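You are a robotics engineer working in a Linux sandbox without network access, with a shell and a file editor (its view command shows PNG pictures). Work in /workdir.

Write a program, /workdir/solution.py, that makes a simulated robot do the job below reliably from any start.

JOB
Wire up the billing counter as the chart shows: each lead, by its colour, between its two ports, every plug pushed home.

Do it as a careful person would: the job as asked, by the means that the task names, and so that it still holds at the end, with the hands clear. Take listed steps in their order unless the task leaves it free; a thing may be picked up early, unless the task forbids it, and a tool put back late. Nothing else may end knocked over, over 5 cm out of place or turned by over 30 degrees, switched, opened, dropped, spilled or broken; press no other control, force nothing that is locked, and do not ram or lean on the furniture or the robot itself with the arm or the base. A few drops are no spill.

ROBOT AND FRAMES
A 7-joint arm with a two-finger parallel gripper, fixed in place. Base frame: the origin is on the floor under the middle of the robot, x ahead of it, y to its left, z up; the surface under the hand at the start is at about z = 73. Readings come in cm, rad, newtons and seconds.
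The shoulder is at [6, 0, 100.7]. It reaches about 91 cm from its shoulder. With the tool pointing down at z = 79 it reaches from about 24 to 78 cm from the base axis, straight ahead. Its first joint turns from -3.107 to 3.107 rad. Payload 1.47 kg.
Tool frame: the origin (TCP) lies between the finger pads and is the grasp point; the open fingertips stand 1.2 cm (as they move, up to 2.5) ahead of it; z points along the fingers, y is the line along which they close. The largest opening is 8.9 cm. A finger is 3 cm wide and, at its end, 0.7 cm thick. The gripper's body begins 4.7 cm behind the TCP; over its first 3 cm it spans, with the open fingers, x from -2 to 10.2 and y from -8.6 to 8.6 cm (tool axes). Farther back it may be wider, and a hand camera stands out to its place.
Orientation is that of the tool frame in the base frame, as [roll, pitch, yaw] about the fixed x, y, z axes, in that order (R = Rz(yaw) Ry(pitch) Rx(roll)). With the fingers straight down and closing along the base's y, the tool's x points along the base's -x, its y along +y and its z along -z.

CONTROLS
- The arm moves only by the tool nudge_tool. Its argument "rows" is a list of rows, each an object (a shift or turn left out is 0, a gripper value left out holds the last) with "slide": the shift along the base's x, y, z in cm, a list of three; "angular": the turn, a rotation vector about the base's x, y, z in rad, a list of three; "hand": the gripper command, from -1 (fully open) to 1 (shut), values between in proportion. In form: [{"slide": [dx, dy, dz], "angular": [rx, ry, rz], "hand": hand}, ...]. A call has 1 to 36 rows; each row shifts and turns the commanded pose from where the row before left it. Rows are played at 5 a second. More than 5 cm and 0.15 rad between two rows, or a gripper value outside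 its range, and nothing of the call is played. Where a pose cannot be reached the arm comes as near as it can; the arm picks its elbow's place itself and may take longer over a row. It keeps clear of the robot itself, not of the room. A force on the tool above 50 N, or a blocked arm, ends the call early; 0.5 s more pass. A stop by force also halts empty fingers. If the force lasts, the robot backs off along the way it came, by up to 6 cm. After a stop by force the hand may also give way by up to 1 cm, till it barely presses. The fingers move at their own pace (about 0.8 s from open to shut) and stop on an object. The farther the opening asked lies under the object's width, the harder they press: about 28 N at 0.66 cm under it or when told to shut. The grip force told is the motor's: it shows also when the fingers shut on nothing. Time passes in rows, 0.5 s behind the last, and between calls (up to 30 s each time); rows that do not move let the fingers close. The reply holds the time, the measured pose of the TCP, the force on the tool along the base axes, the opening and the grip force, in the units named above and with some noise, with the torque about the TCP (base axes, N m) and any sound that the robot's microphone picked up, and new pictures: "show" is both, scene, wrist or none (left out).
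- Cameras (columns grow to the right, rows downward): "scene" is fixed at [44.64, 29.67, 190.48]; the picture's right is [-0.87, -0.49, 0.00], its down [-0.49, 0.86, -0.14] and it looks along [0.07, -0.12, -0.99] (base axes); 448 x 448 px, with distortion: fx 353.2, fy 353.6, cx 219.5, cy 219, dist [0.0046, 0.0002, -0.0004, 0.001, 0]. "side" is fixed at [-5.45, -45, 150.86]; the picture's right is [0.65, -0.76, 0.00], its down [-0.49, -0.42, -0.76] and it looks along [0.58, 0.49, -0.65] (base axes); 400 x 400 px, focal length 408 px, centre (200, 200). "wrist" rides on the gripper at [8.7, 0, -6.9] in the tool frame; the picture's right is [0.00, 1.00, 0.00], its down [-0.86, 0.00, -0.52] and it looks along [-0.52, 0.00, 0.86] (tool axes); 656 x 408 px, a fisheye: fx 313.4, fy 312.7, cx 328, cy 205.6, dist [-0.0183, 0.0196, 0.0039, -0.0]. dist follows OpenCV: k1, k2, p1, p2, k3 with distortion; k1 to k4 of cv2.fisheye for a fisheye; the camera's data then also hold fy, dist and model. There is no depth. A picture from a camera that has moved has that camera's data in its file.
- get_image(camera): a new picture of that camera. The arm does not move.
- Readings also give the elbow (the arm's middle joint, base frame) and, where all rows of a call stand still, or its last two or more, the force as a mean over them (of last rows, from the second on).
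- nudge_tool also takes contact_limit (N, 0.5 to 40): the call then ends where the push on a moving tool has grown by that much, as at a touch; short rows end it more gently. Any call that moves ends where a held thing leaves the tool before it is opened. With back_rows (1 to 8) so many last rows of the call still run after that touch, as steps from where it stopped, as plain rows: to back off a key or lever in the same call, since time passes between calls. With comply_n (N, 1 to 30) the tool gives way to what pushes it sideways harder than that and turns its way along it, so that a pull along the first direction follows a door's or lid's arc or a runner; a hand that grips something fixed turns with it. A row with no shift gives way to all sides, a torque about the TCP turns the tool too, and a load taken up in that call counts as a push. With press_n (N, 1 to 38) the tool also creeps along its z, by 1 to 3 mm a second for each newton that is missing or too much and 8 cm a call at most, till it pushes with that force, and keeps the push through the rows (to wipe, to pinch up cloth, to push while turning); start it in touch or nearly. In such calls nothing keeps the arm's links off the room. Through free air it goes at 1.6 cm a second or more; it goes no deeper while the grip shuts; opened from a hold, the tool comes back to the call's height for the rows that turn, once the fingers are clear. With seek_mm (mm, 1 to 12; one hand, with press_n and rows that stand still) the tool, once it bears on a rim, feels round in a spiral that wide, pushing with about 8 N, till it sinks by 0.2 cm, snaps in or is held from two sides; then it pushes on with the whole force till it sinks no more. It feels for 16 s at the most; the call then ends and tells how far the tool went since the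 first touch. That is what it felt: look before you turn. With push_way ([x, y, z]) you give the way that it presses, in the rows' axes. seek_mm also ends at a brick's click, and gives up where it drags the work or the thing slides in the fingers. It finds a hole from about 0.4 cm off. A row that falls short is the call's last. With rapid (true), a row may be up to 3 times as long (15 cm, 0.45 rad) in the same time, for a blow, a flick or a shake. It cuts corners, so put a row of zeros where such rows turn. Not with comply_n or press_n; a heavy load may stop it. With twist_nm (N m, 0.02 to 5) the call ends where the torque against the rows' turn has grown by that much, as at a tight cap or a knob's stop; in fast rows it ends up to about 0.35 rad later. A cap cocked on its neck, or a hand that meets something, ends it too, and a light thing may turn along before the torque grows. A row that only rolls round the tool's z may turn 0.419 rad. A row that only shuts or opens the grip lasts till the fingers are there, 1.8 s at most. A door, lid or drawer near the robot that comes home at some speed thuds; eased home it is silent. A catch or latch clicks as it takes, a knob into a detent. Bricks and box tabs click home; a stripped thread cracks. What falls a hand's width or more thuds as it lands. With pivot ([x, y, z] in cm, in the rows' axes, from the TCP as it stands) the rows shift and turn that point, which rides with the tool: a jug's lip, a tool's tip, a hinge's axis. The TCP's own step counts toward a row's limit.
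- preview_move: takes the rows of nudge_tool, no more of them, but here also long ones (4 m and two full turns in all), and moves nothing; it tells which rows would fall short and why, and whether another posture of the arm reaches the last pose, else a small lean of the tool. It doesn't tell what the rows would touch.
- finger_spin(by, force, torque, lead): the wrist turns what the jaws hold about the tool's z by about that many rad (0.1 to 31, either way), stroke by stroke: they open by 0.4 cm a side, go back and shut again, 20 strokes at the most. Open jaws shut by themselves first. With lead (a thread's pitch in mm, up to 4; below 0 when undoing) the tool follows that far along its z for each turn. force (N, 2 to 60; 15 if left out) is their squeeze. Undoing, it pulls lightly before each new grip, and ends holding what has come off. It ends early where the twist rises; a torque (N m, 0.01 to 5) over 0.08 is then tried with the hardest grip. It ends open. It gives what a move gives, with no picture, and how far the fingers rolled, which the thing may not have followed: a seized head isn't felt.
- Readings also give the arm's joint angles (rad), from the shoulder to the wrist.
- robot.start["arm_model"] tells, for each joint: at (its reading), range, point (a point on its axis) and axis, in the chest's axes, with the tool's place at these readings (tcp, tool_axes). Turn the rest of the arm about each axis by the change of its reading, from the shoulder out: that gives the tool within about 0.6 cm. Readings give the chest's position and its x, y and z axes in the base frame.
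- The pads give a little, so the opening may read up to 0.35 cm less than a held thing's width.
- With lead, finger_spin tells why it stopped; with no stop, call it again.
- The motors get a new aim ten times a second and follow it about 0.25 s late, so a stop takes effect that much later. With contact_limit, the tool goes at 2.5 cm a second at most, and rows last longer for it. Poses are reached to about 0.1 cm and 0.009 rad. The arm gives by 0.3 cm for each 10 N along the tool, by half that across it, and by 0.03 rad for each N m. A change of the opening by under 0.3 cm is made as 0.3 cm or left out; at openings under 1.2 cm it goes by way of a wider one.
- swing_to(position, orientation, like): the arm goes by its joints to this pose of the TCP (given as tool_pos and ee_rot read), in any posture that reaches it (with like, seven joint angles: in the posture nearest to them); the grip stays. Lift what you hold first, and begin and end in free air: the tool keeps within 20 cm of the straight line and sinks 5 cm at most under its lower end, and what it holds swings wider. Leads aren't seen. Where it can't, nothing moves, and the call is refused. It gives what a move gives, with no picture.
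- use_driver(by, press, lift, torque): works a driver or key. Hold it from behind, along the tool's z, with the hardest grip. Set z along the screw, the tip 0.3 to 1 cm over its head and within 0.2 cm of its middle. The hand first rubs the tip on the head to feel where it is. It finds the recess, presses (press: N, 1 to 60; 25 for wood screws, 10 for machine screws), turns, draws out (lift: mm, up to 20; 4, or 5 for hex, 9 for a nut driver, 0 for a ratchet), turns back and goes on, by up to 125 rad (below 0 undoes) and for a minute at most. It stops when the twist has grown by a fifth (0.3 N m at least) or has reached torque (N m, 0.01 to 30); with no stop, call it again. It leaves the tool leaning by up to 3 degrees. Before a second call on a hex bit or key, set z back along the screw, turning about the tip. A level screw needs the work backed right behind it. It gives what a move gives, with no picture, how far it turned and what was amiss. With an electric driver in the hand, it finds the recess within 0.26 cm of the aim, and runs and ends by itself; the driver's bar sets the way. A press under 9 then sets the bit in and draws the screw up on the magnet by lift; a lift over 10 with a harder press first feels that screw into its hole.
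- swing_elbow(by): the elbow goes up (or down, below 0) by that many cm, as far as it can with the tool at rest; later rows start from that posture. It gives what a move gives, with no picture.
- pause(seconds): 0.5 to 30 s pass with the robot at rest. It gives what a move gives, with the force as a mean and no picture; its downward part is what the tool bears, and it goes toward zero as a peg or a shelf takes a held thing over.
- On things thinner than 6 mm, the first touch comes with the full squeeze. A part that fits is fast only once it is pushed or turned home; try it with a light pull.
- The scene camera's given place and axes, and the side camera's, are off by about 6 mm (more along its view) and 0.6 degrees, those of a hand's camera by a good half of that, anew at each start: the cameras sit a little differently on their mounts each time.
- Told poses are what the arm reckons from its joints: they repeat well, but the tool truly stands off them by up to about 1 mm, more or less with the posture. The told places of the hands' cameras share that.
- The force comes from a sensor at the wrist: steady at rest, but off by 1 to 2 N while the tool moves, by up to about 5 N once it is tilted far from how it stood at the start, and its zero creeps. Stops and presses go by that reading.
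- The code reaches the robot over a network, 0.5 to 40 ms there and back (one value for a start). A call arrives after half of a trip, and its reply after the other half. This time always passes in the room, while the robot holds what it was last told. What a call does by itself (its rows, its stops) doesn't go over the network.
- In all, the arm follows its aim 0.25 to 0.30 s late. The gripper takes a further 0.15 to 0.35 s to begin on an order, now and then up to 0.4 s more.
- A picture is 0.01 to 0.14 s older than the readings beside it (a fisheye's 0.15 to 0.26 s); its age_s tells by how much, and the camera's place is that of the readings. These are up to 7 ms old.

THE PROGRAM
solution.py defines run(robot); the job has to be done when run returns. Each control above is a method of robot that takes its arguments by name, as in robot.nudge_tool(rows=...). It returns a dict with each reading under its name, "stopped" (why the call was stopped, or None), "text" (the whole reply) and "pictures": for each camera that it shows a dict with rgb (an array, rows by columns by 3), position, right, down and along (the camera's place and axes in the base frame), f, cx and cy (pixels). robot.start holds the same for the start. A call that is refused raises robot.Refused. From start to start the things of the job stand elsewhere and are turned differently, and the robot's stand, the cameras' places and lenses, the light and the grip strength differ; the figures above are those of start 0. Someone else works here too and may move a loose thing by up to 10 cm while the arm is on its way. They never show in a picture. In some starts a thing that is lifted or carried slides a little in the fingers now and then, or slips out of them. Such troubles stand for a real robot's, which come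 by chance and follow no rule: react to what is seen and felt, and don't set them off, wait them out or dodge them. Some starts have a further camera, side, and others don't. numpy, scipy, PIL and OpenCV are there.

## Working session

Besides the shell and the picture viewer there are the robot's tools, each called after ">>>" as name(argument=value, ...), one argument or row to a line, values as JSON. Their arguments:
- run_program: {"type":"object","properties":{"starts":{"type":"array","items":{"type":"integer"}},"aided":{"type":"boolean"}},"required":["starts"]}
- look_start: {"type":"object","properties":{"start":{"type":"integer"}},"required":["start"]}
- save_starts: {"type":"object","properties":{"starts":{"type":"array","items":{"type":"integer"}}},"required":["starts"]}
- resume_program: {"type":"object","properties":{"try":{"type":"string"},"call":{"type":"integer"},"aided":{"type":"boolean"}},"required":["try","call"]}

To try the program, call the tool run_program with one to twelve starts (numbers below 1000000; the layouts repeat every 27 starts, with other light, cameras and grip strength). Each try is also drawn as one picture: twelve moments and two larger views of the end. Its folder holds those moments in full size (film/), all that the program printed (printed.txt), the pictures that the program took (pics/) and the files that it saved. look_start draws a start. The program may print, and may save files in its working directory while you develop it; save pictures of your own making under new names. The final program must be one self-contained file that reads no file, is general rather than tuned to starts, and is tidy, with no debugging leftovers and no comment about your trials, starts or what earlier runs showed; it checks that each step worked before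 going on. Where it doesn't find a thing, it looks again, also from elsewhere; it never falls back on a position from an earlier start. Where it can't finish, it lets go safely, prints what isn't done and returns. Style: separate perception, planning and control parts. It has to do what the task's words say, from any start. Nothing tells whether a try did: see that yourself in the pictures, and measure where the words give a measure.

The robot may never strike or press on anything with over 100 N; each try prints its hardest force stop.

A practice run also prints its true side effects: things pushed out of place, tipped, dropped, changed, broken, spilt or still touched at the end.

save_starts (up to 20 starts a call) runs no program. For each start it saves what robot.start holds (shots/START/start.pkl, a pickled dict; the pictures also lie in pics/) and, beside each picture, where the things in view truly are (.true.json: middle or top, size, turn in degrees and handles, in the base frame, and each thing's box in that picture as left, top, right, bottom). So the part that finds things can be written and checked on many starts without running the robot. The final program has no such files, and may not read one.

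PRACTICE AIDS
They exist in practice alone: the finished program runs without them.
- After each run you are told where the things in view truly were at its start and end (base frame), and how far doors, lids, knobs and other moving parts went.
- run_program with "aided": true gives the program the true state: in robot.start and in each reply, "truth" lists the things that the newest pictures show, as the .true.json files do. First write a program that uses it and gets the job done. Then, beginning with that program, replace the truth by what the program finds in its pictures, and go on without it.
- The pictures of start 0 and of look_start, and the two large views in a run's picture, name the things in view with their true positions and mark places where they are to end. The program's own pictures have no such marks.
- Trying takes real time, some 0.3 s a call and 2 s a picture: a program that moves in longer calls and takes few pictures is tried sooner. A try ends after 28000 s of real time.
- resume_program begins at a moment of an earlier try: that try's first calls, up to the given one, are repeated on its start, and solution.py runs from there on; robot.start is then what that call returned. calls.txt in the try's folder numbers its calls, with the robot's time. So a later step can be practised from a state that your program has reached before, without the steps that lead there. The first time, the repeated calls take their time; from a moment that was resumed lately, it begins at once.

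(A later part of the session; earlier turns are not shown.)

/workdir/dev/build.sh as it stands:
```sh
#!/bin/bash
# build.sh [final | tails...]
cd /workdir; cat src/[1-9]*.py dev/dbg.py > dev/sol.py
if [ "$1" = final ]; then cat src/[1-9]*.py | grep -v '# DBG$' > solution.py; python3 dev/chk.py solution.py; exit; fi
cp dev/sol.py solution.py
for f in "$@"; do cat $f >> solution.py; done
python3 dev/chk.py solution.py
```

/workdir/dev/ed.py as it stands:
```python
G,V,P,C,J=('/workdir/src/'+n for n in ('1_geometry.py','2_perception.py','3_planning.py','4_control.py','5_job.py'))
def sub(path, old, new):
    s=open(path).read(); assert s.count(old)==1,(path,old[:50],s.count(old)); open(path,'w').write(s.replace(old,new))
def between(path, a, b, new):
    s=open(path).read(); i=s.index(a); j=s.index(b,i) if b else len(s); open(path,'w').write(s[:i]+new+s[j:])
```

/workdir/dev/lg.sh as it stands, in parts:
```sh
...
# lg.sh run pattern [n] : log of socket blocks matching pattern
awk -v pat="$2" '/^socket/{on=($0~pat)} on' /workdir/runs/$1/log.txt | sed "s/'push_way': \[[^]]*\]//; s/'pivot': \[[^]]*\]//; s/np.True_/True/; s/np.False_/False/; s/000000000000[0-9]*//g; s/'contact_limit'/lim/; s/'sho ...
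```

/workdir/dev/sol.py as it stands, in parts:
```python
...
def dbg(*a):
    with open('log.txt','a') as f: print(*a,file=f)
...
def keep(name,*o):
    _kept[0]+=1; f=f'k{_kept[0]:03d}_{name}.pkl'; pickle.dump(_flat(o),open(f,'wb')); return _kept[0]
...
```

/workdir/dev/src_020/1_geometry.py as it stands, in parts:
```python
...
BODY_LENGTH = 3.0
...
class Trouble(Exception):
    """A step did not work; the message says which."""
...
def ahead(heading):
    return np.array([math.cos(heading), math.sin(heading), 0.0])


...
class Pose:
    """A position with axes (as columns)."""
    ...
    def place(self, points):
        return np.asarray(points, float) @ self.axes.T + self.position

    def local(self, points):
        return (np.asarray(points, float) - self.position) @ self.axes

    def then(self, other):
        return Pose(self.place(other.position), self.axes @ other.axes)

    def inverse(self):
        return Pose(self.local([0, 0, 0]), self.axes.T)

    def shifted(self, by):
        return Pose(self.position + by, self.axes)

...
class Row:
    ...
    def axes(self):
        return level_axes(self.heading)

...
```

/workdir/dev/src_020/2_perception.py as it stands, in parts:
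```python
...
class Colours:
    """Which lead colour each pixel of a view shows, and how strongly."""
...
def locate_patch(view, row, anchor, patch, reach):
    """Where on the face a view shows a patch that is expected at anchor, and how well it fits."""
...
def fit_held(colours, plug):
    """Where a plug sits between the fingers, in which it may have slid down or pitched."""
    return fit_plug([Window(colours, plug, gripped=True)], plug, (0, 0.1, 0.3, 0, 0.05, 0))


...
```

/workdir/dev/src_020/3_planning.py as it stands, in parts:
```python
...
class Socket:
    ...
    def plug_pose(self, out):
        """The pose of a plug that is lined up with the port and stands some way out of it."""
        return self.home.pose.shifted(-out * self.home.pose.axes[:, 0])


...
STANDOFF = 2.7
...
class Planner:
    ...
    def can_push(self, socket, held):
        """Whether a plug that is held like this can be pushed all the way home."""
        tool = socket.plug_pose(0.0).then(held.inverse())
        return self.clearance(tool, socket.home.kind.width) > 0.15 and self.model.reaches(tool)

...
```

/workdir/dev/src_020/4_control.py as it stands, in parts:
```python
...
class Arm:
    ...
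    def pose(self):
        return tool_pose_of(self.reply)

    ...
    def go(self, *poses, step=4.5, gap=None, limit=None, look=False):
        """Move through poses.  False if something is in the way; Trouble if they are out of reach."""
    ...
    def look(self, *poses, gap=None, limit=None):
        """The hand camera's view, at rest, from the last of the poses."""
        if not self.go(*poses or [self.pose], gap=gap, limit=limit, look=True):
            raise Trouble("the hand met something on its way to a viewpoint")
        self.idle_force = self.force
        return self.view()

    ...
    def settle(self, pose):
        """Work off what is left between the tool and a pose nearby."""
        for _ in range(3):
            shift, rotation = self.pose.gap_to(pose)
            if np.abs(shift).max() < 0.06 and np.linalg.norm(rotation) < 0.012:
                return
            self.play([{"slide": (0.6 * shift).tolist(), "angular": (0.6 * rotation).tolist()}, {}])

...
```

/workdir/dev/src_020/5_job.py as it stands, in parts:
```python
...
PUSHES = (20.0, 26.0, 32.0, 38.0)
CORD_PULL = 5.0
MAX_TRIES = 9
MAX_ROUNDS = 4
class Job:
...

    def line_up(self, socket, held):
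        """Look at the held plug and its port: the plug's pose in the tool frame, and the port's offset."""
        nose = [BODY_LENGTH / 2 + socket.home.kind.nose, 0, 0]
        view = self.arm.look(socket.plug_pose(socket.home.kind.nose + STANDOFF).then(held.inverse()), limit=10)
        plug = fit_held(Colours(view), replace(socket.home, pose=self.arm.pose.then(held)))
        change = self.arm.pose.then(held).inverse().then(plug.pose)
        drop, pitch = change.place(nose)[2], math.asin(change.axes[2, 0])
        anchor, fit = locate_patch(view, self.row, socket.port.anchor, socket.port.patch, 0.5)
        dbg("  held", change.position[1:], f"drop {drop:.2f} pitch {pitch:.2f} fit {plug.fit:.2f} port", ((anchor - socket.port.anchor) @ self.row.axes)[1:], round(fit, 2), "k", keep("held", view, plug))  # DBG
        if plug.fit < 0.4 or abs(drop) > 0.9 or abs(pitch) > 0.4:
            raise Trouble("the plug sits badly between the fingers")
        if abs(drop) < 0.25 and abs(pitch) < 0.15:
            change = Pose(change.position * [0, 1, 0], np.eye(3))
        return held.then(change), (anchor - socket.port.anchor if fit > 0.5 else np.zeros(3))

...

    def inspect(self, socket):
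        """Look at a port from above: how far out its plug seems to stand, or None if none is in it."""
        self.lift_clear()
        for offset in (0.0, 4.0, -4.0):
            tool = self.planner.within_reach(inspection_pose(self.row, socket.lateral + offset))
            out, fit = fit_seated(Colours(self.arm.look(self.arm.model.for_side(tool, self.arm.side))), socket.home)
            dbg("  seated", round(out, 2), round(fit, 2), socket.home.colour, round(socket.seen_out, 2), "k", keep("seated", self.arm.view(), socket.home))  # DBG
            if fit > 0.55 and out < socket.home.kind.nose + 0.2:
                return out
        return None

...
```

View /workdir/tmp/s.png

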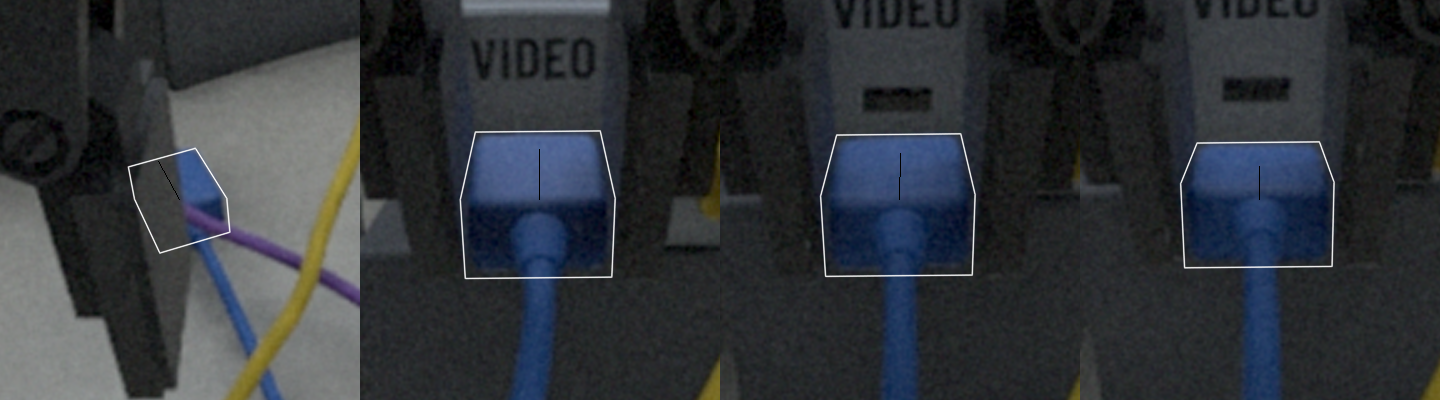

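```bash
cd /workdir; for f in runs/01[5-8]*/log.txt runs/020*/log.txt; do awk '/^socket/{c=$2} /^  out/{o=$0} /seek_mm/{print c,o; getline; print "     ->",$0}' $f; done | cut -c1-70 | paste - - | head -30
```

```text
blue   out [ 0.82 -0.03 -0.08] [-11.3  -0.5   2.9]  	     ->   out [ 0.64  0.04 -0.24] [-11.9   0.2   5. ]  
orange   out [0.65 0.01 0.11] [-9.3 -0.3  1.4]  	     ->   out [0.62 0.05 0.12] [-11.6   0.8   7. ]  
purple   out [ 0.68 -0.05 -0.02] [-9.1 -0.7  0.6]  	     ->   out [ 0.51  0.08 -0.11] [-1.4  0.  -0.4] seek 
blue   out [ 0.66 -0.03  0.05] [-10.1  -1.9   0.8]  	     ->   out [ 0.42  0.06 -0.01] [-1.1 -0.2  0. ] seek 
blue   out [ 1.15  0.01 -0.15] [-11.3  -0.6   2.4]  	     ->   out [ 0.93  0.02 -0.33] [-9.8  0.6  2.8]  
blue   out [ 1.26 -0.04 -0.01] [-11.6   0.7   1.8]  	     ->   out [ 0.9  -0.05 -0.77] [-12.6   0.2   0.1]  
blue   out [ 0.92 -0.04 -0.04] [-11.1  -0.3   2.1]  	     ->   out [ 0.72 -0.02 -0.03] [-11.6   0.6   4.2]  
orange   out [0.71 0.05 0.04] [-11.5   0.6   2.3]  	     ->   out [ 0.71  0.06 -0.07] [-7.5  2.1 -2.6]  
orange   out [ 0.7   0.03 -0.02] [-9.   0.1  1. ]  	     ->   out [ 0.69  0.08 -0.02] [-7.   7.2  0.6]  
orange   out [ 0.71  0.03 -0.04] [-9.1 -0.4  0.8]  	     ->   out [ 0.61 -0.   -0.11] [-11.9   2.8  -0.6]  
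```

```bash
cd /workdir; for f in runs/01[7-8]*/log.txt runs/020*/log.txt; do awk '/^socket/{c=$2} /press_n.: 10.0/{getline; gsub(/[\[\]]/," "); print c,$2}' $f; done | sort -k1,1 -k2,2n | awk '{a[$1]=a[$1]" "$2} END{for(k in a)print k,a[k]}'
```

```text
orange  0.34 0.38 0.41 0.49 0.51 0.6 0.62 0.65 0.7 0.71 0.71
purple  0.41 0.44 0.44 0.47 0.49 0.49 0.51 0.52 0.65 0.68
red  0.09 0.19 0.28 0.35 0.51 0.57 0.58 0.59 0.6 0.7
yellow  0.36 0.37 0.4 0.47 0.5 0.56 0.56 0.57 0.59 0.67
green  0.31 0.4 0.47 0.54 0.55 0.56 0.58 0.65 0.69 0.89
blue  0.39 0.4 0.44 0.5 0.53 0.53 0.56 0.59 0.66 0.82 0.92 1.15 1.26
```

```bash
cd /workdir/dev; python3 - <<'E'
from ed import *
between(J,'    def line_up(self','    def inspect(','''    def line_up(self, socket):
        """Look at the held plug and its port.  Corrects how the plug is held, and returns the port's offset."""
        nose, held = socket.home.kind.nose, socket.held
        view = self.arm.look(socket.plug_pose(nose + STANDOFF).then(held.inverse()), limit=10)
        plug = fit_held(Colours(view), replace(socket.home, pose=self.arm.pose.then(held)))
        change = self.arm.pose.then(held).inverse().then(plug.pose)
        drop, pitch = change.place([BODY_LENGTH / 2 + nose, 0, 0])[2], math.asin(change.axes[2, 0])
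        anchor, fit = locate_patch(view, self.row, socket.port.anchor, socket.port.patch, 0.5)
        dbg("  held", change.position[1:], f"drop {drop:.2f} pitch {pitch:.2f} fit {plug.fit:.2f} port", ((anchor - socket.port.anchor) @ self.row.axes)[1:], round(fit, 2), "k", keep("held", view, plug))  # DBG
        if plug.fit < 0.4 or abs(drop) > 1.1 or abs(pitch) > 0.4:
            raise Trouble("the plug sits badly between the fingers")
        if abs(drop) < 0.25 and abs(pitch) < 0.15:
            change = Pose(change.position * [0, 1, 0], np.eye(3))
        socket.held = held.then(change)
        return anchor - socket.port.anchor if fit > 0.5 else np.zeros(3)

    def depth_in(self, socket):
        """How far the held plug's nose has gone into its port while it is pressed."""
        out = -socket.home.pose.local(self.arm.pose.place(socket.held.position))
        dbg("  out", out, self.arm.force, "seek" if "sank" in str(self.arm.reply["stopped"]) else "", "SNAP" * self.arm.snapped)  # DBG
        return socket.home.kind.nose - out[0] - ARM_GIVE

    def push_in(self, socket, seek, doubtful):
        """From just before the port, find its mouth and push harder and harder.  True if the plug snaps home."""
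        forward = ahead(self.row.heading)
        press = partial(self.arm.press, forward, axes=socket.home.pose.then(socket.held.inverse()).axes,
                        tip=socket.held.place([BODY_LENGTH / 2 + socket.home.kind.nose, 0, 0]))
        home, depth = press(10.0), self.depth_in(socket)
        if depth < -0.2 and not doubtful:
            socket.held = socket.held.shifted(-depth * socket.held.axes[:, 0])
        elif not home:
            sank = (doubtful or depth < 0.06) and self.arm.seek(forward, seek)
            home = self.arm.snapped or ((self.depth_in(socket) > 0.06 or sank) and any(map(press, PUSHES)))
        self.depth_in(socket)  # DBG
        press(1.0)
        return home

    def draw_out(self, socket):
        self.arm.go(self.arm.pose.shifted(-(socket.home.kind.nose + 0.8) * ahead(self.row.heading)), step=0.4)

    def insert(self, socket):
        """Bring the held plug's nose into its port and push it home."""
        for number, seek in enumerate((4, 5, 8)):
            offset = self.line_up(socket)
            if not self.planner.can_push(socket, socket.held):
                break
            entry = socket.plug_pose(socket.home.kind.nose + 0.3).shifted(offset).then(socket.held.inverse())
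            if self.arm.go(entry, step=0.5, limit=8):
                self.arm.settle(entry)
            if self.push_in(socket, seek, doubtful=number > 0):
                return
            self.draw_out(socket)
        raise Trouble(f"a {socket.home.colour} plug did not go into its port")

''')
sub(J,'CORD_PULL = 5.0\n','ARM_GIVE = 0.21\nCORD_PULL = 5.0\n')
E
cd ..; bash dev/build.sh
```

```text
(no output)
```

>>> run_program(
  starts=[3,5,6,9,10,12,13,14],
)

```text
start 3: the program ran to its end; ended at 76 s after 31 calls; force stops 0; side effects: none; picture: runs/021_start3/film.png
truly, at the start (base frame, cm): yellow lead middle [37.1, 39.3, 73.4]; yellow plug middle [48.2, 47.9, 73.7], turned -66.0 degrees; yellow plug middle [51.4, 41.5, 73.8], turned -67.0 degrees; blue lead middle [39.4, 36.9, 73.4]; blue plug middle [53.3, 33.6, 73.6], turned -115.0 degrees; blue plug middle [49.7, 27.4, 73.6], turned -121.0 degrees; purple lead middle [35.7, 21.8, 73.3]; purple plug middle [49.8, 21.2, 73.6], turned -107.0 degrees; purple plug middle [47.7, 14.3, 73.6], turned -107.0 degrees; green lead middle [27.5, 5.9, 73.3]; green plug middle [41.0, 10.1, 73.7], turned -87.0 degrees; green plug middle [41.4, 2.9, 73.7], turned -87.0 degrees; red lead middle [38.4, -13.6, 73.3]; red plug middle [51.9, -9.5, 73.7], turned -88.0 degrees; red plug middle [52.2, -16.7, 73.7], turned -88.0 degrees; orange lead middle [44.4, -43.0, 73.3]
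truly, at the end (base frame, cm): yellow lead middle [37.1, 39.3, 73.4]; yellow plug middle [48.2, 47.9, 73.7], turned -66.0 degrees; yellow plug middle [51.4, 41.5, 73.8], turned -67.0 degrees; blue lead middle [39.4, 36.9, 73.4]; blue plug middle [53.3, 33.6, 73.6], turned -115.0 degrees; blue plug middle [49.7, 27.4, 73.6], turned -121.0 degrees; purple lead middle [35.7, 21.8, 73.3]; purple plug middle [49.8, 21.2, 73.6], turned -107.0 degrees; purple plug middle [47.7, 14.3, 73.6], turned -107.0 degrees; green lead middle [27.5, 5.9, 73.3]; green plug middle [41.0, 10.1, 73.7], turned -87.0 degrees; green plug middle [41.4, 2.9, 73.7], turned -87.0 degrees; red lead middle [38.4, -13.6, 73.3]; red plug middle [51.9, -9.5, 73.7], turned -88.0 degrees; red plug middle [52.2, -16.7, 73.7], turned -88.0 degrees; orange lead middle [44.4, -43.0, 73.3]
No lead is plugged in: a pose was out of the arm's reach.

start 5: the program ran to its end; ended at 1214 s after 476 calls; force stops 0; side effects: none; picture: runs/021_start5/film.png
truly, at the start (base frame, cm): yellow lead middle [13.5, 47.1, 73.3]; yellow plug middle [12.0, 61.3, 73.7], turned -9.0 degrees; yellow plug middle [19.1, 60.3, 73.7], turned -9.0 degrees; blue lead middle [19.2, 34.5, 73.3]; blue plug middle [21.6, 49.0, 73.6], turned -19.0 degrees; blue plug middle [27.3, 45.0, 73.6], turned -27.0 degrees; purple lead middle [31.5, 34.2, 73.3]; purple plug middle [37.0, 47.1, 73.6], turned -36.0 degrees; purple plug middle [42.8, 42.8, 73.6], turned -42.0 degrees; green lead middle [38.0, 19.2, 73.3]; green plug middle [47.4, 29.9, 73.7], turned -56.0 degrees; green plug middle [51.4, 24.0, 73.7], turned -56.0 degrees; red lead middle [59.6, 8.6, 73.8]; red plug middle [59.5, 22.6, 73.7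], turned -15.0 degrees; red plug middle [66.5, 20.7, 73.7], turned -15.0 degrees; orange lead middle [50.0, 4.3, 73.3]
truly, at the end (base frame, cm): yellow lead middle [31.7, 48.3, 77.8]; yellow plug middle [28.8, 63.4, 77.0], turned -44.0 degrees; yellow plug middle [45.9, 46.2, 83.4], turned -45.0 degrees; blue lead middle [25.4, 52.0, 76.3]; blue plug middle [21.5, 70.3, 77.0], turned -44.0 degrees; blue plug middle [42.8, 49.1, 83.4], turned -46.0 degrees; purple lead middle [34.0, 40.3, 76.7]; purple plug middle [35.7, 56.1, 76.9], turned -44.0 degrees; purple plug middle [48.7, 43.1, 83.4], turned -45.0 degrees; green lead middle [52.1, 21.0, 74.5]; green plug middle [58.9, 33.2, 77.0], turned -45.0 degrees; green plug middle [64.8, 27.3, 77.0], turned -45.0 degrees; red lead middle [59.0, 20.8, 76.3]; red plug middle [54.7, 37.1, 83.3], turned -43.0 degrees; red plug middle [77.3, 14.4, 76.9], turned -46.0 degrees; orange lead middle [60.0, 20.7, 76.0]
Setback: the lead caught on something.
Setback: the fingers came down on something.
Setback: the orange plug was not where it had been seen.
Setback: the fingers did not close on the plug as planned.
Setback: the fingers did not close on the plug as planned.
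Plugs that are not home: 1 orange

start 6: the program ran to its end; ended at 956 s after 386 calls; force stops 0; side effects: none; picture: runs/021_start6/film.png
truly, at the start (base frame, cm): yellow lead middle [45.4, 31.9, 73.3]; yellow plug middle [54.1, 43.2, 73.7], turned -52.0 degrees; yellow plug middle [58.5, 37.5, 73.7], turned -52.0 degrees; blue lead middle [28.6, 14.4, 73.2]; blue plug middle [42.7, 14.7, 73.6], turned -103.0 degrees; blue plug middle [41.0, 7.7, 73.6], turned -104.0 degrees; purple lead middle [41.2, 8.1, 73.3]; purple plug middle [55.1, 10.4, 73.6], turned -95.0 degrees; purple plug middle [54.4, 3.3, 73.6], turned -95.0 degrees; green lead middle [42.9, -14.2, 73.7]; green plug middle [52.0, -3.5, 73.7], turned -55.0 degrees; green plug middle [56.1, -9.4, 73.7], turned -55.0 degrees; red lead middle [31.9, -16.0, 73.3]; red plug middle [45.8, -18.2, 73.7], turned -114.0 degrees; red plug middle [42.9, -24.8, 73.7], turned -114.0 degrees; orange lead middle [42.9, -35.6, 73.3]
truly, at the end (base frame, cm): yellow lead middle [49.4, 18.3, 76.4]; yellow plug middle [60.1, 29.5, 77.0], turned -89.0 degrees; yellow plug middle [60.1, 5.2, 83.4], turned -90.0 degrees; blue lead middle [49.8, 22.8, 76.4]; blue plug middle [59.9, 39.5, 76.9], turned -90.0 degrees; blue plug middle [59.9, 9.4, 83.3], turned -90.0 degrees; purple lead middle [47.6, 9.2, 76.7]; purple plug middle [59.9, 19.5, 77.0], turned -89.0 degrees; purple plug middle [59.9, 1.0, 83.3], turned -90.0 degrees; green lead middle [46.8, -16.2, 74.8]; green plug middle [60.1, -13.2, 77.0], turned -91.0 degrees; green plug middle [60.1, -21.4, 77.0], turned -92.0 degrees; red lead middle [50.0, -22.8, 76.6]; red plug middle [59.9, -7.5, 83.4], turned -89.0 degrees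; red plug middle [59.9, -39.4, 76.9], turned -92.0 degrees; orange lead middle [48.4, -15.1, 76.5]
Setback: a red plug did not go into its port.
All plugs are home.

start 9: the program ran to its end; ended at 978 s after 421 calls; force stops 0; side effects: none; picture: runs/021_start9/film.png
truly, at the start (base frame, cm): yellow lead middle [40.6, 47.0, 73.3]; yellow plug middle [54.9, 46.7, 73.7], turned -106.0 degrees; yellow plug middle [53.0, 39.8, 73.7], turned -106.0 degrees; blue lead middle [32.5, 27.4, 73.4]; blue plug middle [46.7, 27.7, 73.6], turned -104.0 degrees; blue plug middle [44.9, 20.7, 73.6], turned -104.0 degrees; purple lead middle [39.5, 17.5, 73.3]; purple plug middle [52.5, 13.3, 73.6], turned -126.0 degrees; purple plug middle [49.2, 6.9, 73.6], turned -123.0 degrees; green lead middle [34.1, -2.1, 73.3]; green plug middle [48.2, 0.5, 73.7], turned -94.0 degrees; green plug middle [47.6, -6.7, 73.7], turned -95.0 degrees; red lead middle [46.3, -13.5, 73.3]; red plug middle [59.5, -18.6, 73.7], turned -126.0 degrees; red plug middle [55.3, -24.4, 73.7], turned -126.0 degrees; orange lead middle [34.7, -25.3, 73.3]
truly, at the end (base frame, cm): yellow lead middle [51.3, 21.8, 77.4]; yellow plug middle [60.1, 34.5, 77.0], turned -88.0 degrees; yellow plug middle [60.1, 10.2, 83.4], turned -90.0 degrees; blue lead middle [49.6, 28.6, 76.2]; blue plug middle [59.9, 44.4, 77.0], turned -87.0 degrees; blue plug middle [59.9, 14.5, 83.3], turned -91.0 degrees; purple lead middle [47.6, 13.8, 76.9]; purple plug middle [59.9, 24.5, 77.0], turned -88.0 degrees; purple plug middle [59.9, 6.0, 83.4], turned -90.0 degrees; green lead middle [46.7, -12.9, 74.6]; green plug middle [60.1, -8.2, 77.0], turned -89.0 degrees; green plug middle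 [60.1, -16.5, 77.0], turned -90.0 degrees; red lead middle [49.9, -17.8, 76.8]; red plug middle [60.0, -2.4, 83.3], turned -90.0 degrees; red plug middle [60.0, -34.4, 76.9], turned -91.0 degrees; orange lead middle [48.2, -9.7, 77.0]
All plugs are home.

start 10: the program ran to its end; ended at 1055 s after 421 calls; force stops 0; side effects: none; picture: runs/021_start10/film.png
truly, at the start (base frame, cm): yellow lead middle [41.8, 60.7, 73.3]; yellow plug middle [56.1, 61.0, 73.7], turned -103.0 degrees; yellow plug middle [54.5, 54.0, 73.7], turned -103.0 degrees; blue lead middle [40.8, 39.9, 73.3]; blue plug middle [54.5, 43.5, 73.6], turned -90.0 degrees; blue plug middle [54.5, 36.3, 73.6], turned -90.0 degrees; purple lead middle [42.1, 28.8, 73.3]; purple plug middle [56.1, 27.4, 73.6], turned -110.0 degrees; purple plug middle [53.6, 20.6, 73.6], turned -110.0 degrees; green lead middle [38.4, 13.5, 73.3]; green plug middle [52.5, 11.2, 73.7], turned -114.0 degrees; green plug middle [49.6, 4.7, 73.7], turned -114.0 degrees; red lead middle [35.4, 0.0, 73.3]; red plug middle [48.8, -4.0, 73.7], turned -121.0 degrees; red plug middle [45.3, -10.0, 73.7], turned -126.0 degrees; orange lead middle [42.6, -14.1, 73.3]
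truly, at the end (base frame, cm): yellow lead middle [48.7, 30.2, 76.7]; yellow plug middle [60.1, 44.4, 77.0], turned -88.0 degrees; yellow plug middle [60.1, 20.2, 83.4], turned -91.0 degrees; blue lead middle [51.3, 37.3, 78.0]; blue plug middle [59.9, 24.4, 83.3], turned -90.0 degrees; blue plug middle [59.9, 54.4, 77.0], turned -87.0 degrees; purple lead middle [47.6, 24.2, 76.6]; purple plug middle [59.9, 34.5, 76.9], turned -89.0 degrees; purple plug middle [59.9, 16.0, 83.3], turned -90.0 degrees; green lead middle [47.8, 2.1, 75.2]; green plug middle [60.1, 1.8, 77.0], turned -91.0 degrees; green plug middle [60.1, -6.5, 77.0], turned -92.0 degrees; red lead middle [50.3, -6.7, 76.6]; red plug middle [60.0, 7.6, 83.3], turned -90.0 degrees; red plug middle [59.9, -24.4, 77.0], turned -92.0 degrees; orange lead middle [49.1, -2.6, 77.2]
All plugs are home.

start 12: the program ran to its end; ended at 1699 s after 690 calls; force stops 0; side effects: none; picture: runs/021_start12/film.png
truly, at the start (base frame, cm): yellow lead middle [1.4, 67.0, 73.3]; yellow plug middle [10.5, 78.1, 73.7], turned -54.0 degrees; yellow plug middle [14.7, 72.3, 73.7], turned -54.0 degrees; blue lead middle [13.5, 55.3, 73.3]; blue plug middle [22.1, 66.5, 73.6], turned -53.0 degrees; blue plug middle [26.5, 60.7, 73.6], turned -53.0 degrees; purple lead middle [21.2, 47.5, 73.3]; purple plug middle [30.7, 57.9, 73.6], turned -57.0 degrees; purple plug middle [34.6, 51.9, 73.6], turned -57.0 degrees; green lead middle [33.4, 33.3, 73.3]; green plug middle [39.8, 46.1, 73.7], turned -41.0 degrees; green plug middle [45.2, 41.4, 73.7], turned -41.0 degrees; red lead middle [39.6, 25.5, 73.3]; red plug middle [47.0, 37.5, 73.7], turned -46.0 degrees; red plug middle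 [52.0, 32.3, 73.7], turned -46.0 degrees; orange lead middle [42.3, 3.9, 73.2]
truly, at the end (base frame, cm): yellow lead middle [22.8, 53.1, 76.3]; yellow plug middle [21.7, 70.4, 77.0], turned -44.0 degrees; yellow plug middle [38.8, 53.3, 83.4], turned -46.0 degrees; blue lead middle [18.1, 58.9, 76.6]; blue plug middle [14.5, 77.4, 77.0], turned -44.0 degrees; blue plug middle [35.7, 56.1, 83.3], turned -45.0 degrees; purple lead middle [27.1, 47.6, 76.3]; purple plug middle [28.6, 63.2, 76.9], turned -45.0 degrees; purple plug middle [41.7, 50.1, 83.3], turned -45.0 degrees; green lead middle [48.0, 27.0, 74.7]; green plug middle [57.7, 34.4, 77.0], turned -45.0 degrees; green plug middle [51.9, 40.3, 77.0], turned -45.0 degrees; red lead middle [51.8, 27.2, 76.6]; red plug middle [47.5, 44.1, 83.3], turned -45.0 degrees; red plug middle [70.3, 21.6, 77.0], turned -47.0 degrees; orange lead middle [45.2, 30.6, 76.1]
Setback: a green plug did not go into its port.
Setback: the lead caught on something.
Setback: the fingers came down on something.
Setback: a purple plug did not go into its port.
Setback: a purple plug did not go into its port.
Setback: the lead caught on something.
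Setback: the fingers did not close on the plug as planned.
Setback: no blue plug can be reached.
Setback: a green plug did not go into its port.
Setback: a green plug did not go into its port.
Setback: a pose was out of the arm's reach.
Setback: a pose was out of the arm's reach.
Setback: no blue plug can be reached.
Setback: a green plug did not go into its port.
All plugs are home.

start 13: the program ran to its end; ended at 868 s after 382 calls; force stops 0; side effects: none; picture: runs/021_start13/film.png
truly, at the start (base frame, cm): yellow lead middle [32.5, 43.1, 73.3]; yellow plug middle [46.6, 40.7, 73.7], turned -114.0 degrees; yellow plug middle [43.6, 34.2, 73.7], turned -114.0 degrees; blue lead middle [36.1, 23.2, 73.3]; blue plug middle [49.5, 27.7, 73.6], turned -86.0 degrees; blue plug middle [50.0, 20.5, 73.6], turned -86.0 degrees; purple lead middle [34.7, -0.4, 73.3]; purple plug middle [45.5, 8.7, 73.6], turned -65.0 degrees; purple plug middle [48.6, 2.2, 73.6], turned -65.0 degrees; green lead middle [35.7, -11.9, 73.3]; green plug middle [47.9, -4.5, 73.7], turned -73.0 degrees; green plug middle [50.0, -11.3, 73.7], turned -73.0 degrees; red lead middle [39.3, -34.0, 73.5]; red plug middle [48.3, -23.4, 73.7], turned -55.0 degrees; red plug middle [52.4, -29.3, 73.7], turned -55.0 degrees; orange lead middle [22.2, -30.2, 73.1]
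truly, at the end (base frame, cm): yellow lead middle [43.3, 17.6, 76.7]; yellow plug middle [55.1, 29.5, 77.0], turned -90.0 degrees; yellow plug middle [55.1, 5.3, 83.4], turned -91.0 degrees; blue lead middle [44.8, 23.1, 76.4]; blue plug middle [54.9, 39.5, 76.9], turned -88.0 degrees; blue plug middle [54.9, 9.4, 83.3], turned -90.0 degrees; purple lead middle [42.6, 9.3, 76.8]; purple plug middle [54.9, 19.5, 77.0], turned -89.0 degrees; purple plug middle [54.9, 1.0, 83.3], turned -90.0 degrees; green lead middle [41.7, -17.9, 74.5]; green plug middle [55.1, -13.2, 77.0], turned -90.0 degrees; green plug middle [55.1, -21.5, 77.0], turned -90.0 degrees; red lead middle [44.8, -23.0, 76.8]; red plug middle [55.0, -7.4, 83.4], turned -90.0 degrees; red plug middle [54.9, -39.5, 76.9], turned -90.0 degrees; orange lead middle [43.6, -14.6, 76.5]
All plugs are home.

start 14: the program ran to its end; ended at 920 s after 377 calls; force stops 0; side effects: none; picture: runs/021_start14/film.png
truly, at the start (base frame, cm): yellow lead middle [6.7, 53.5, 73.3]; yellow plug middle [6.9, 67.7, 73.7], turned -15.0 degrees; yellow plug middle [13.9, 65.8, 73.7], turned -15.0 degrees; blue lead middle [13.3, 37.4, 73.3]; blue plug middle [20.3, 49.5, 73.6], turned -47.0 degrees; blue plug middle [25.4, 44.8, 73.6], turned -45.0 degrees; purple lead middle [19.0, 40.3, 73.4]; purple plug middle [29.9, 49.8, 73.6], turned -64.0 degrees; purple plug middle [32.5, 42.7, 73.6], turned -58.0 degrees; green lead middle [33.5, 30.6, 73.3]; green plug middle [42.7, 41.5, 73.7], turned -55.0 degrees; green plug middle [46.8, 35.6, 73.7], turned -55.0 degrees; red lead middle [36.3, 15.8, 73.4]; red plug middle [45.8, 26.6, 73.7], turned -58.0 degrees; red plug middle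 [49.8, 19.4, 73.7], turned -55.0 degrees; orange lead middle [50.0, 17.7, 73.3]
truly, at the end (base frame, cm): yellow lead middle [21.6, 54.3, 76.8]; yellow plug middle [21.7, 70.4, 77.0], turned -44.0 degrees; yellow plug middle [38.8, 53.3, 83.4], turned -45.0 degrees; blue lead middle [19.6, 57.8, 76.8]; blue plug middle [14.5, 77.3, 77.0], turned -42.0 degrees; blue plug middle [35.7, 56.1, 83.3], turned -45.0 degrees; purple lead middle [28.0, 46.8, 77.2]; purple plug middle [28.6, 63.2, 77.0], turned -43.0 degrees; purple plug middle [41.7, 50.2, 83.3], turned -45.0 degrees; green lead middle [42.9, 31.9, 75.6]; green plug middle [51.9, 40.3, 77.0], turned -45.0 degrees; green plug middle [57.7, 34.4, 77.0], turned -47.0 degrees; red lead middle [51.0, 26.7, 77.1]; red plug middle [47.6, 44.2, 83.3], turned -45.0 degrees; red plug middle [70.3, 21.6, 77.0], turned -46.0 degrees; orange lead middle [47.1, 29.8, 77.0]
All plugs are home.
```

```bash
cd /workdir; python3 dev/sm.py 021; tail -6 runs/021_start3/log.txt | cut -c1-250
```

```text
3 S14/13 
5 S14/12 pu.20+ pu.19+ bl.22+ bl~ bl.20+ ye.18+ ye.18+ gr.20+ gr.18+ re.19+ re~ re..31+ or.19+ or{pull [ 1. -1. -1.]}!(caught on something) or~!(down on something) or~ or~ or!(had been seen) or!(plug as planned) or!(plug as planned) or~ or~ ch [-0.02 0.24 f0.84]
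6 S14/12 gr.27+ gr.28+ re%!(into its port) re---.31+ re.19+ or.18+ or~ or.31+ pu.20+ pu.15+ ye.21+ ye.19+ bl.25+ bl~ bl.26+ ch [-0.19 0.15 f0.84]
9 S11/10S28/12 gr~ gr.24+ gr.12+ re.19+ re~ re.26+ or~ or.19+ or.19+ pu.25+ pu.19+ bl.18+ bl~ bl.24+ ye.25+ ye.20+ ch [-0.12 0.03 f0.85]
10 S13/12 pu.25+ pu.26+ ye.21+ ye.20+ bl~ bl.20+ bl~ bl~ bl<thud>.%32+ gr.12+ gr.26+ re.21+ re~ re.22+ or.27+ or.26+ ch [-0.09 0.08 f0.83]
12 S14/12 or.19+ or.28+ re.19+ re.19+ gr.!(into its port) gr---%17+ gr~{pull [-0.  4.  1.]}!(caught on something) gr!(down on something) gr~ pu.27+ pu%!(into its port) pu---~ pu%!(into its port) ye.18+ ye~ ye.17+ bl~ bl~ bl.21+ bl~{pull [ 0.  0. -0.]}!(caught on something) bl!(plug as planned) bl!(can be reached) gr.!(into its port) gr---~ gr.!(into its port) pu---!(the arm's reach) pu!(the arm's reach) pu.28+ bl!(can be reached) bl~ bl.17+ gr---~ gr.!(into its port) gr---.19+ ch [-0.08 0.20 f0.87]
13 S14/12 gr.18+ gr.27+ re.26+ re.25+ or.24+ or.20+ pu.20+ pu.16+ ye.19+ ye.20+ bl~ bl~ bl~ bl.s26+ bl.27+ ch [-0.14 0.03 f0.88]
14 S14/12 gr.27+ gr.20+ re.19+ re.19+ or.21+ or~ or.27+ pu.19+ pu.25+ bl.28+ bl~ bl~ bl.23+ ye.22+ ye.19+ ch [-0.09 0.06 f0.86]
   play 7 {'show': 'wrist'} t66.2 p[48.87 13.95 82.99] q[ 1.93 -0.4  -1.75  2.52 -0.68  0.34 -2.28] F[-0.4 -0.7 -0.2] g8.89  
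   play 8 {'show': 'wrist'} t68.5 p[48.93 20.97 88.48] q[ 2.01 -0.16 -1.5   2.39 -0.75  0.56 -2.33] F[ 0.8 -1.6 -0.2] g8.89  
   play 7 {'show': 'wrist'} t70.7 p[48.83 27.99 88.49] q[ 2.64 -0.32 -1.95  2.18 -0.78  0.77 -1.83] F[ 0.5 -1.2 -0.3] g8.89  
   play 6 {'show': 'wrist'} t72.6 p[48.93 34.94 90.47] q[ 2.94 -0.55 -2.04  1.83 -0.72  1.1  -1.56] F[ 0.4 -0.7  0.1] g8.89  
   play 6 {'show': 'wrist'} t74.6 p[48.92 42.01 83.04] q[ 2.97 -0.78 -2.07  1.93 -1.12  0.71 -1.52] F[-0.5 -0.3  0.1] g8.89  
   play 8 {'show': 'wrist'} t76.1 p[48.95 46.11 86.37] q[ 3.06 -1.29 -1.58  1.67 -1.61  1.49 -1.65] F[ 0.6 -1.2  0.2] g8.89  
```

```bash
cd /workdir; awk '/^socket/{c=$2} c~/green|purple/' runs/021_start12/log.txt | grep -v "^   play\|^   swing\|seated" | cut -c1-140 | sed 's/000000000000[0-9]*//g' | head -90
```

```text
socket green 2 try 1 309.5
  plug [-5.47 -2.82] 0.03 0.92 cord 0 -> -8 direct cost 44.3 at -0.6 w1.7 o2.6 side -1 tilt 0.25 k 23
  plug [-5.47 -2.82] 0.03 0.92 cord 0 -> -17 direct cost 44.3 at -0.6 w1.7 o2.6 side -1 tilt 0.25 k 24
  plug [-5.96  4.35] 0.07 0.85 cord 26 -> -8 direct cost 1.7 at -0.6 w1.7 o3.3 side 1 tilt 0.25 k 25
  plug [-5.96  4.35] 0.07 0.85 cord 26 -> -17 direct cost 1.7 at -0.6 w1.7 o3.3 side -1 tilt 0.25 k 26
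  plug [-5.97  4.38] 0.07 0.92 cord 26 -> -8 direct cost 1.7 at -0.6 w1.7 o3.3 side 1 tilt 0.25 k 27
  held [-0.01 -0.02] drop 0.03 pitch 0.02 fit 0.84 port [0.02 0.01] 0.82 k 28
TROUBLE a green plug did not go into its port
socket green 2 try 2 356.4
  plug [-5.49 -2.81] 0.17 0.94 cord 0 -> -8 direct cost 43.5 at -1.4 w1.7 o3.3 side -1 tilt 0.25 k 32
  plug [-5.49 -2.81] 0.17 0.94 cord 0 -> -17 direct cost 43.5 at -1.4 w1.7 o3.3 side -1 tilt 0.25 k 33
  plug [ -8.6  -10.78] -0.52 0.85 cord 26 -> -8 direct cost 2.3 at -0.6 w1.7 o2.6 side 1 tilt 0.25 k 34
  plug [ -8.6  -10.78] -0.52 0.85 cord 26 -> -17 direct cost 2.6 at -0.6 w1.7 o2.6 side 1 tilt 0.25 k 35
  plug [ -8.58 -10.69] -0.53 0.89 cord 26 -> -17 direct cost 2.0 at -0.6 w1.7 o3.3 side 1 tilt 0.25 k 36
  held [-0.06  0.1 ] drop -0.38 pitch -0.17 fit 0.84 port [ 0.01 -0.  ] 0.93 k 37
  out [0.31 0.02 0.05] [-7.3 -7.3  2.4]  
  out [0.31 0.02 0.05] [-7.3 -7.3  2.4]  
  out [-0.29  0.01  0.05] [-11.7 -11.7   2.3]  SNAP
socket green 1 try 1 430.6
  plug [-5.16 -4.72] 0.03 0.79 cord 11 -> -8 direct cost 26.4 at -1.4 w1.7 o2.6 side -1 tilt 0.25 k 39
  plug [-5.12 -4.57] 0.07 0.83 cord 15 -> -8 ASIDE cost 11.6 at -4.5 w0.4 o1.6 side -1 tilt 0.00 k 40
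  aside to [ -6.5  -12.09   0.75] -0.2
NOTE pull [-0.  4.  1.]
TROUBLE the lead caught on something
socket green 1 try 2 474.9
  plug [-4.41 -6.7 ] 0.05 0.75 cord 26 -> -8 direct cost 1.4 at -0.6 w1.7 o3.3 side -1 tilt 0.25 k 41
  plug [-4.33 -6.53] 0.1 0.81 cord 26 -> -8 direct cost 1.4 at -0.6 w1.7 o3.3 side -1 tilt 0.25 k 42
TROUBLE the fingers came down on something
socket green 1 try 3 511.8
  plug [-4.57 -4.8 ] 0.17 0.79 cord 26 -> -8 ASIDE cost 11.8 at -5.5 w0.4 o1.6 side -1 tilt 0.00 k 43
  plug [-4.62 -4.74] 0.19 0.82 cord 26 -> -8 ASIDE cost 13.2 at -10.3 w0.4 o1.6 side -1 tilt 0.00 k 44
  plug [-4.5  -4.73] 0.18 0.89 cord 26 -> -8 ASIDE cost 12.9 at -9.4 w0.4 o1.6 side -1 tilt 0.00 k 45
  aside to [ -6.5  -12.09   0.75] -0.22
socket purple 2 try 1 557.2
  plug [-5.28 12.07] -0.22 0.86 cord 26 -> 24 direct cost 1.4 at -0.6 w1.8 o3.4 side 1 tilt 0.25 k 47
  plug [-5.28 12.07] -0.22 0.86 cord 26 -> 6 direct cost 1.4 at -0.6 w1.8 o3.4 side 1 tilt 0.25 k 48
  plug [-3.75 19.14] -0.2 0.83 cord 26 -> 24 direct cost 1.4 at -0.6 w1.8 o3.4 side 1 tilt 0.25 k 49
  plug [-3.75 19.14] -0.2 0.83 cord 26 -> 6 direct cost 1.4 at -0.6 w1.8 o3.4 side 1 tilt 0.25 k 50
  plug [-5.28 12.13] -0.21 0.92 cord 26 -> 6 direct cost 1.4 at -0.6 w1.8 o3.4 side 1 tilt 0.25 k 51
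  held [-0.04 -0.05] drop -0.04 pitch 0.00 fit 0.75 port [0.   0.01] 0.82 k 52
  out [ 0.7  -0.   -0.12] [-7.  -7.4  2. ]  
  out [ 0.53  0.01 -0.06] [-12.   -5.7  11.5]  
  out [-0.   -0.04 -0.08] [-19.2 -19.    2.9]  SNAP
socket purple 1 try 1 633.1
  plug [-3.73 19.03] 0.04 0.85 cord 26 -> 24 direct cost 1.4 at -0.6 w1.8 o3.4 side 1 tilt 0.25 k 54
  plug [-3.68 19.07] 0.04 0.92 cord 26 -> 24 direct cost 1.4 at -0.6 w1.8 o3.4 side 1 tilt 0.25 k 55
  held [-0.06 -0.22] drop 0.26 pitch 0.20 fit 0.86 port [0.   0.01] 0.93 k 56
TROUBLE a purple plug did not go into its port
socket purple 1 try 2 668.5
  plug [-7.38 24.7 ] 0.65 0.88 cord 26 -> 24 ASIDE cost 11.4 at -4.5 w0.4 o1.6 side -1 tilt 0.00 k 60
  plug [-7.58 25.12] 0.73 0.84 cord 26 -> 24 ASIDE cost 12.1 at -6.5 w0.4 o1.6 side -1 tilt 0.00 k 61
  aside to [-8.   17.91  0.6 ] -0.17
socket purple 1 try 3 719.2
  plug [-8.5  17.47] 0.56 0.83 cord 26 -> 24 direct cost 1.9 at -0.6 w1.8 o3.4 side 1 tilt 0.25 k 63
  plug [-8.54 17.52] 0.55 0.91 cord 26 -> 24 direct cost 1.9 at -0.6 w1.8 o3.4 side 1 tilt 0.25 k 64
  held [-0.08 -0.26] drop 0.33 pitch 0.25 fit 0.87 port [0.   0.02] 0.93 k 65
TROUBLE a purple plug did not go into its port
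socket green 1 try 4 1134.2
  plug [-6.39 -8.48] 1.04 0.87 cord 26 -> -8 ASIDE cost 11.4 at -4.5 w0.4 o1.6 side -1 tilt 0.00 k 104
  plug [-6.31 -8.36] 1.05 0.92 cord 26 -> -8 direct cost 1.4 at -0.6 w1.7 o3.3 side -1 tilt 0.25 k 105
  plug [-6.33 -8.38] 1.05 0.92 cord 26 -> -8 direct cost 1.4 at -0.6 w1.7 o3.3 side -1 tilt 0.25 k 106
  held [-0.02  0.02] drop 0.20 pitch 0.06 fit 0.84 port [0.03 0.02] 0.68 k 107
TROUBLE a green plug did not go into its port
socket green 1 try 5 1179.4
  plug [-5.79 -7.45] 0.51 0.91 cord 2 -> -8 direct cost 38.8 at -0.5 w1.7 o3.3 side -1 tilt 0.34 k 111
  plug [-5.81 -7.47] 0.48 0.92 cord 13 -> -8 ASIDE cost 7.3 at 0.9 w1.7 o3.3 side -1 tilt 0.25 k 112
  aside to [ -8.   -13.59   0.75] -0.14
socket green 1 try 6 1223.5
  plug [ -6.59 -13.3 ] 0.64 0.86 cord 14 -> -8 direct cost 1.4 at -0.6 w1.7 o3.3 side -1 tilt 0.25 k 114
  plug [ -6.53 -13.27] 0.63 0.92 cord 14 -> -8 direct cost 1.7 at -0.5 w1.7 o3.3 side -1 tilt 0.34 k 115
  held [-0.05 -0.05] drop -0.04 pitch 0.01 fit 0.86 port [0.03 0.01] 0.77 k 116
TROUBLE a green plug did not go into its port
socket purple 1 try 4 1268.5
  plug [-10.69  22.01] 0.96 0.86 cord 26 -> 24 direct cost 4.0 at -0.6 w1.8 o3.4 side -1 tilt 0.25 k 120
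  plug [-10.68  22.  ] 0.96 0.92 cord 26 -> 24 direct cost 4.0 at -0.6 w1.8 o3.4 side -1 tilt 0.25 k 121
TROUBLE a pose was out of the arm's reach
socket purple 1 try 5 1328.3
TROUBLE a pose was out of the arm's reach
socket purple 1 try 6 1334.5
  plug [-8.21 23.71] 0.56 0.84 cord 26 -> 24 direct cost 1.7 at -0.6 w1.8 o3.4 side 1 tilt 0.25 k 122
  plug [-8.22 23.75] 0.56 0.91 cord 26 -> 24 direct cost 1.7 at -0.6 w1.8 o3.4 side 1 tilt 0.25 k 123
  held [-0.06 -0.02] drop -0.02 pitch -0.00 fit 0.84 port [0.02 0.  ] 0.91 k 124
  out [ 0.68 -0.03 -0.09] [-6.1 -9.6  3.1]  
  out [ 0.58  0.01 -0.13] [-6.6 -6.9  1.3]  
  out [-0.   -0.01 -0.05] [-17.4 -21.2   2.2]  SNAP
socket green 1 try 7 1505.3
  plug [-4.71 -7.29] 0.58 0.89 cord 3 -> -8 direct cost 39.3 at -1.0 w1.7 o3.3 side -1 tilt 0.25 k 137
  plug [-4.7  -7.29] 0.54 0.91 cord 14 -> -8 ASIDE cost 8.1 at 1.8 w1.7 o3.3 side -1 tilt 0.50 k 138
  aside to [-9.5  -6.09  0.75] 0.18
socket green 1 try 8 1552.5
```

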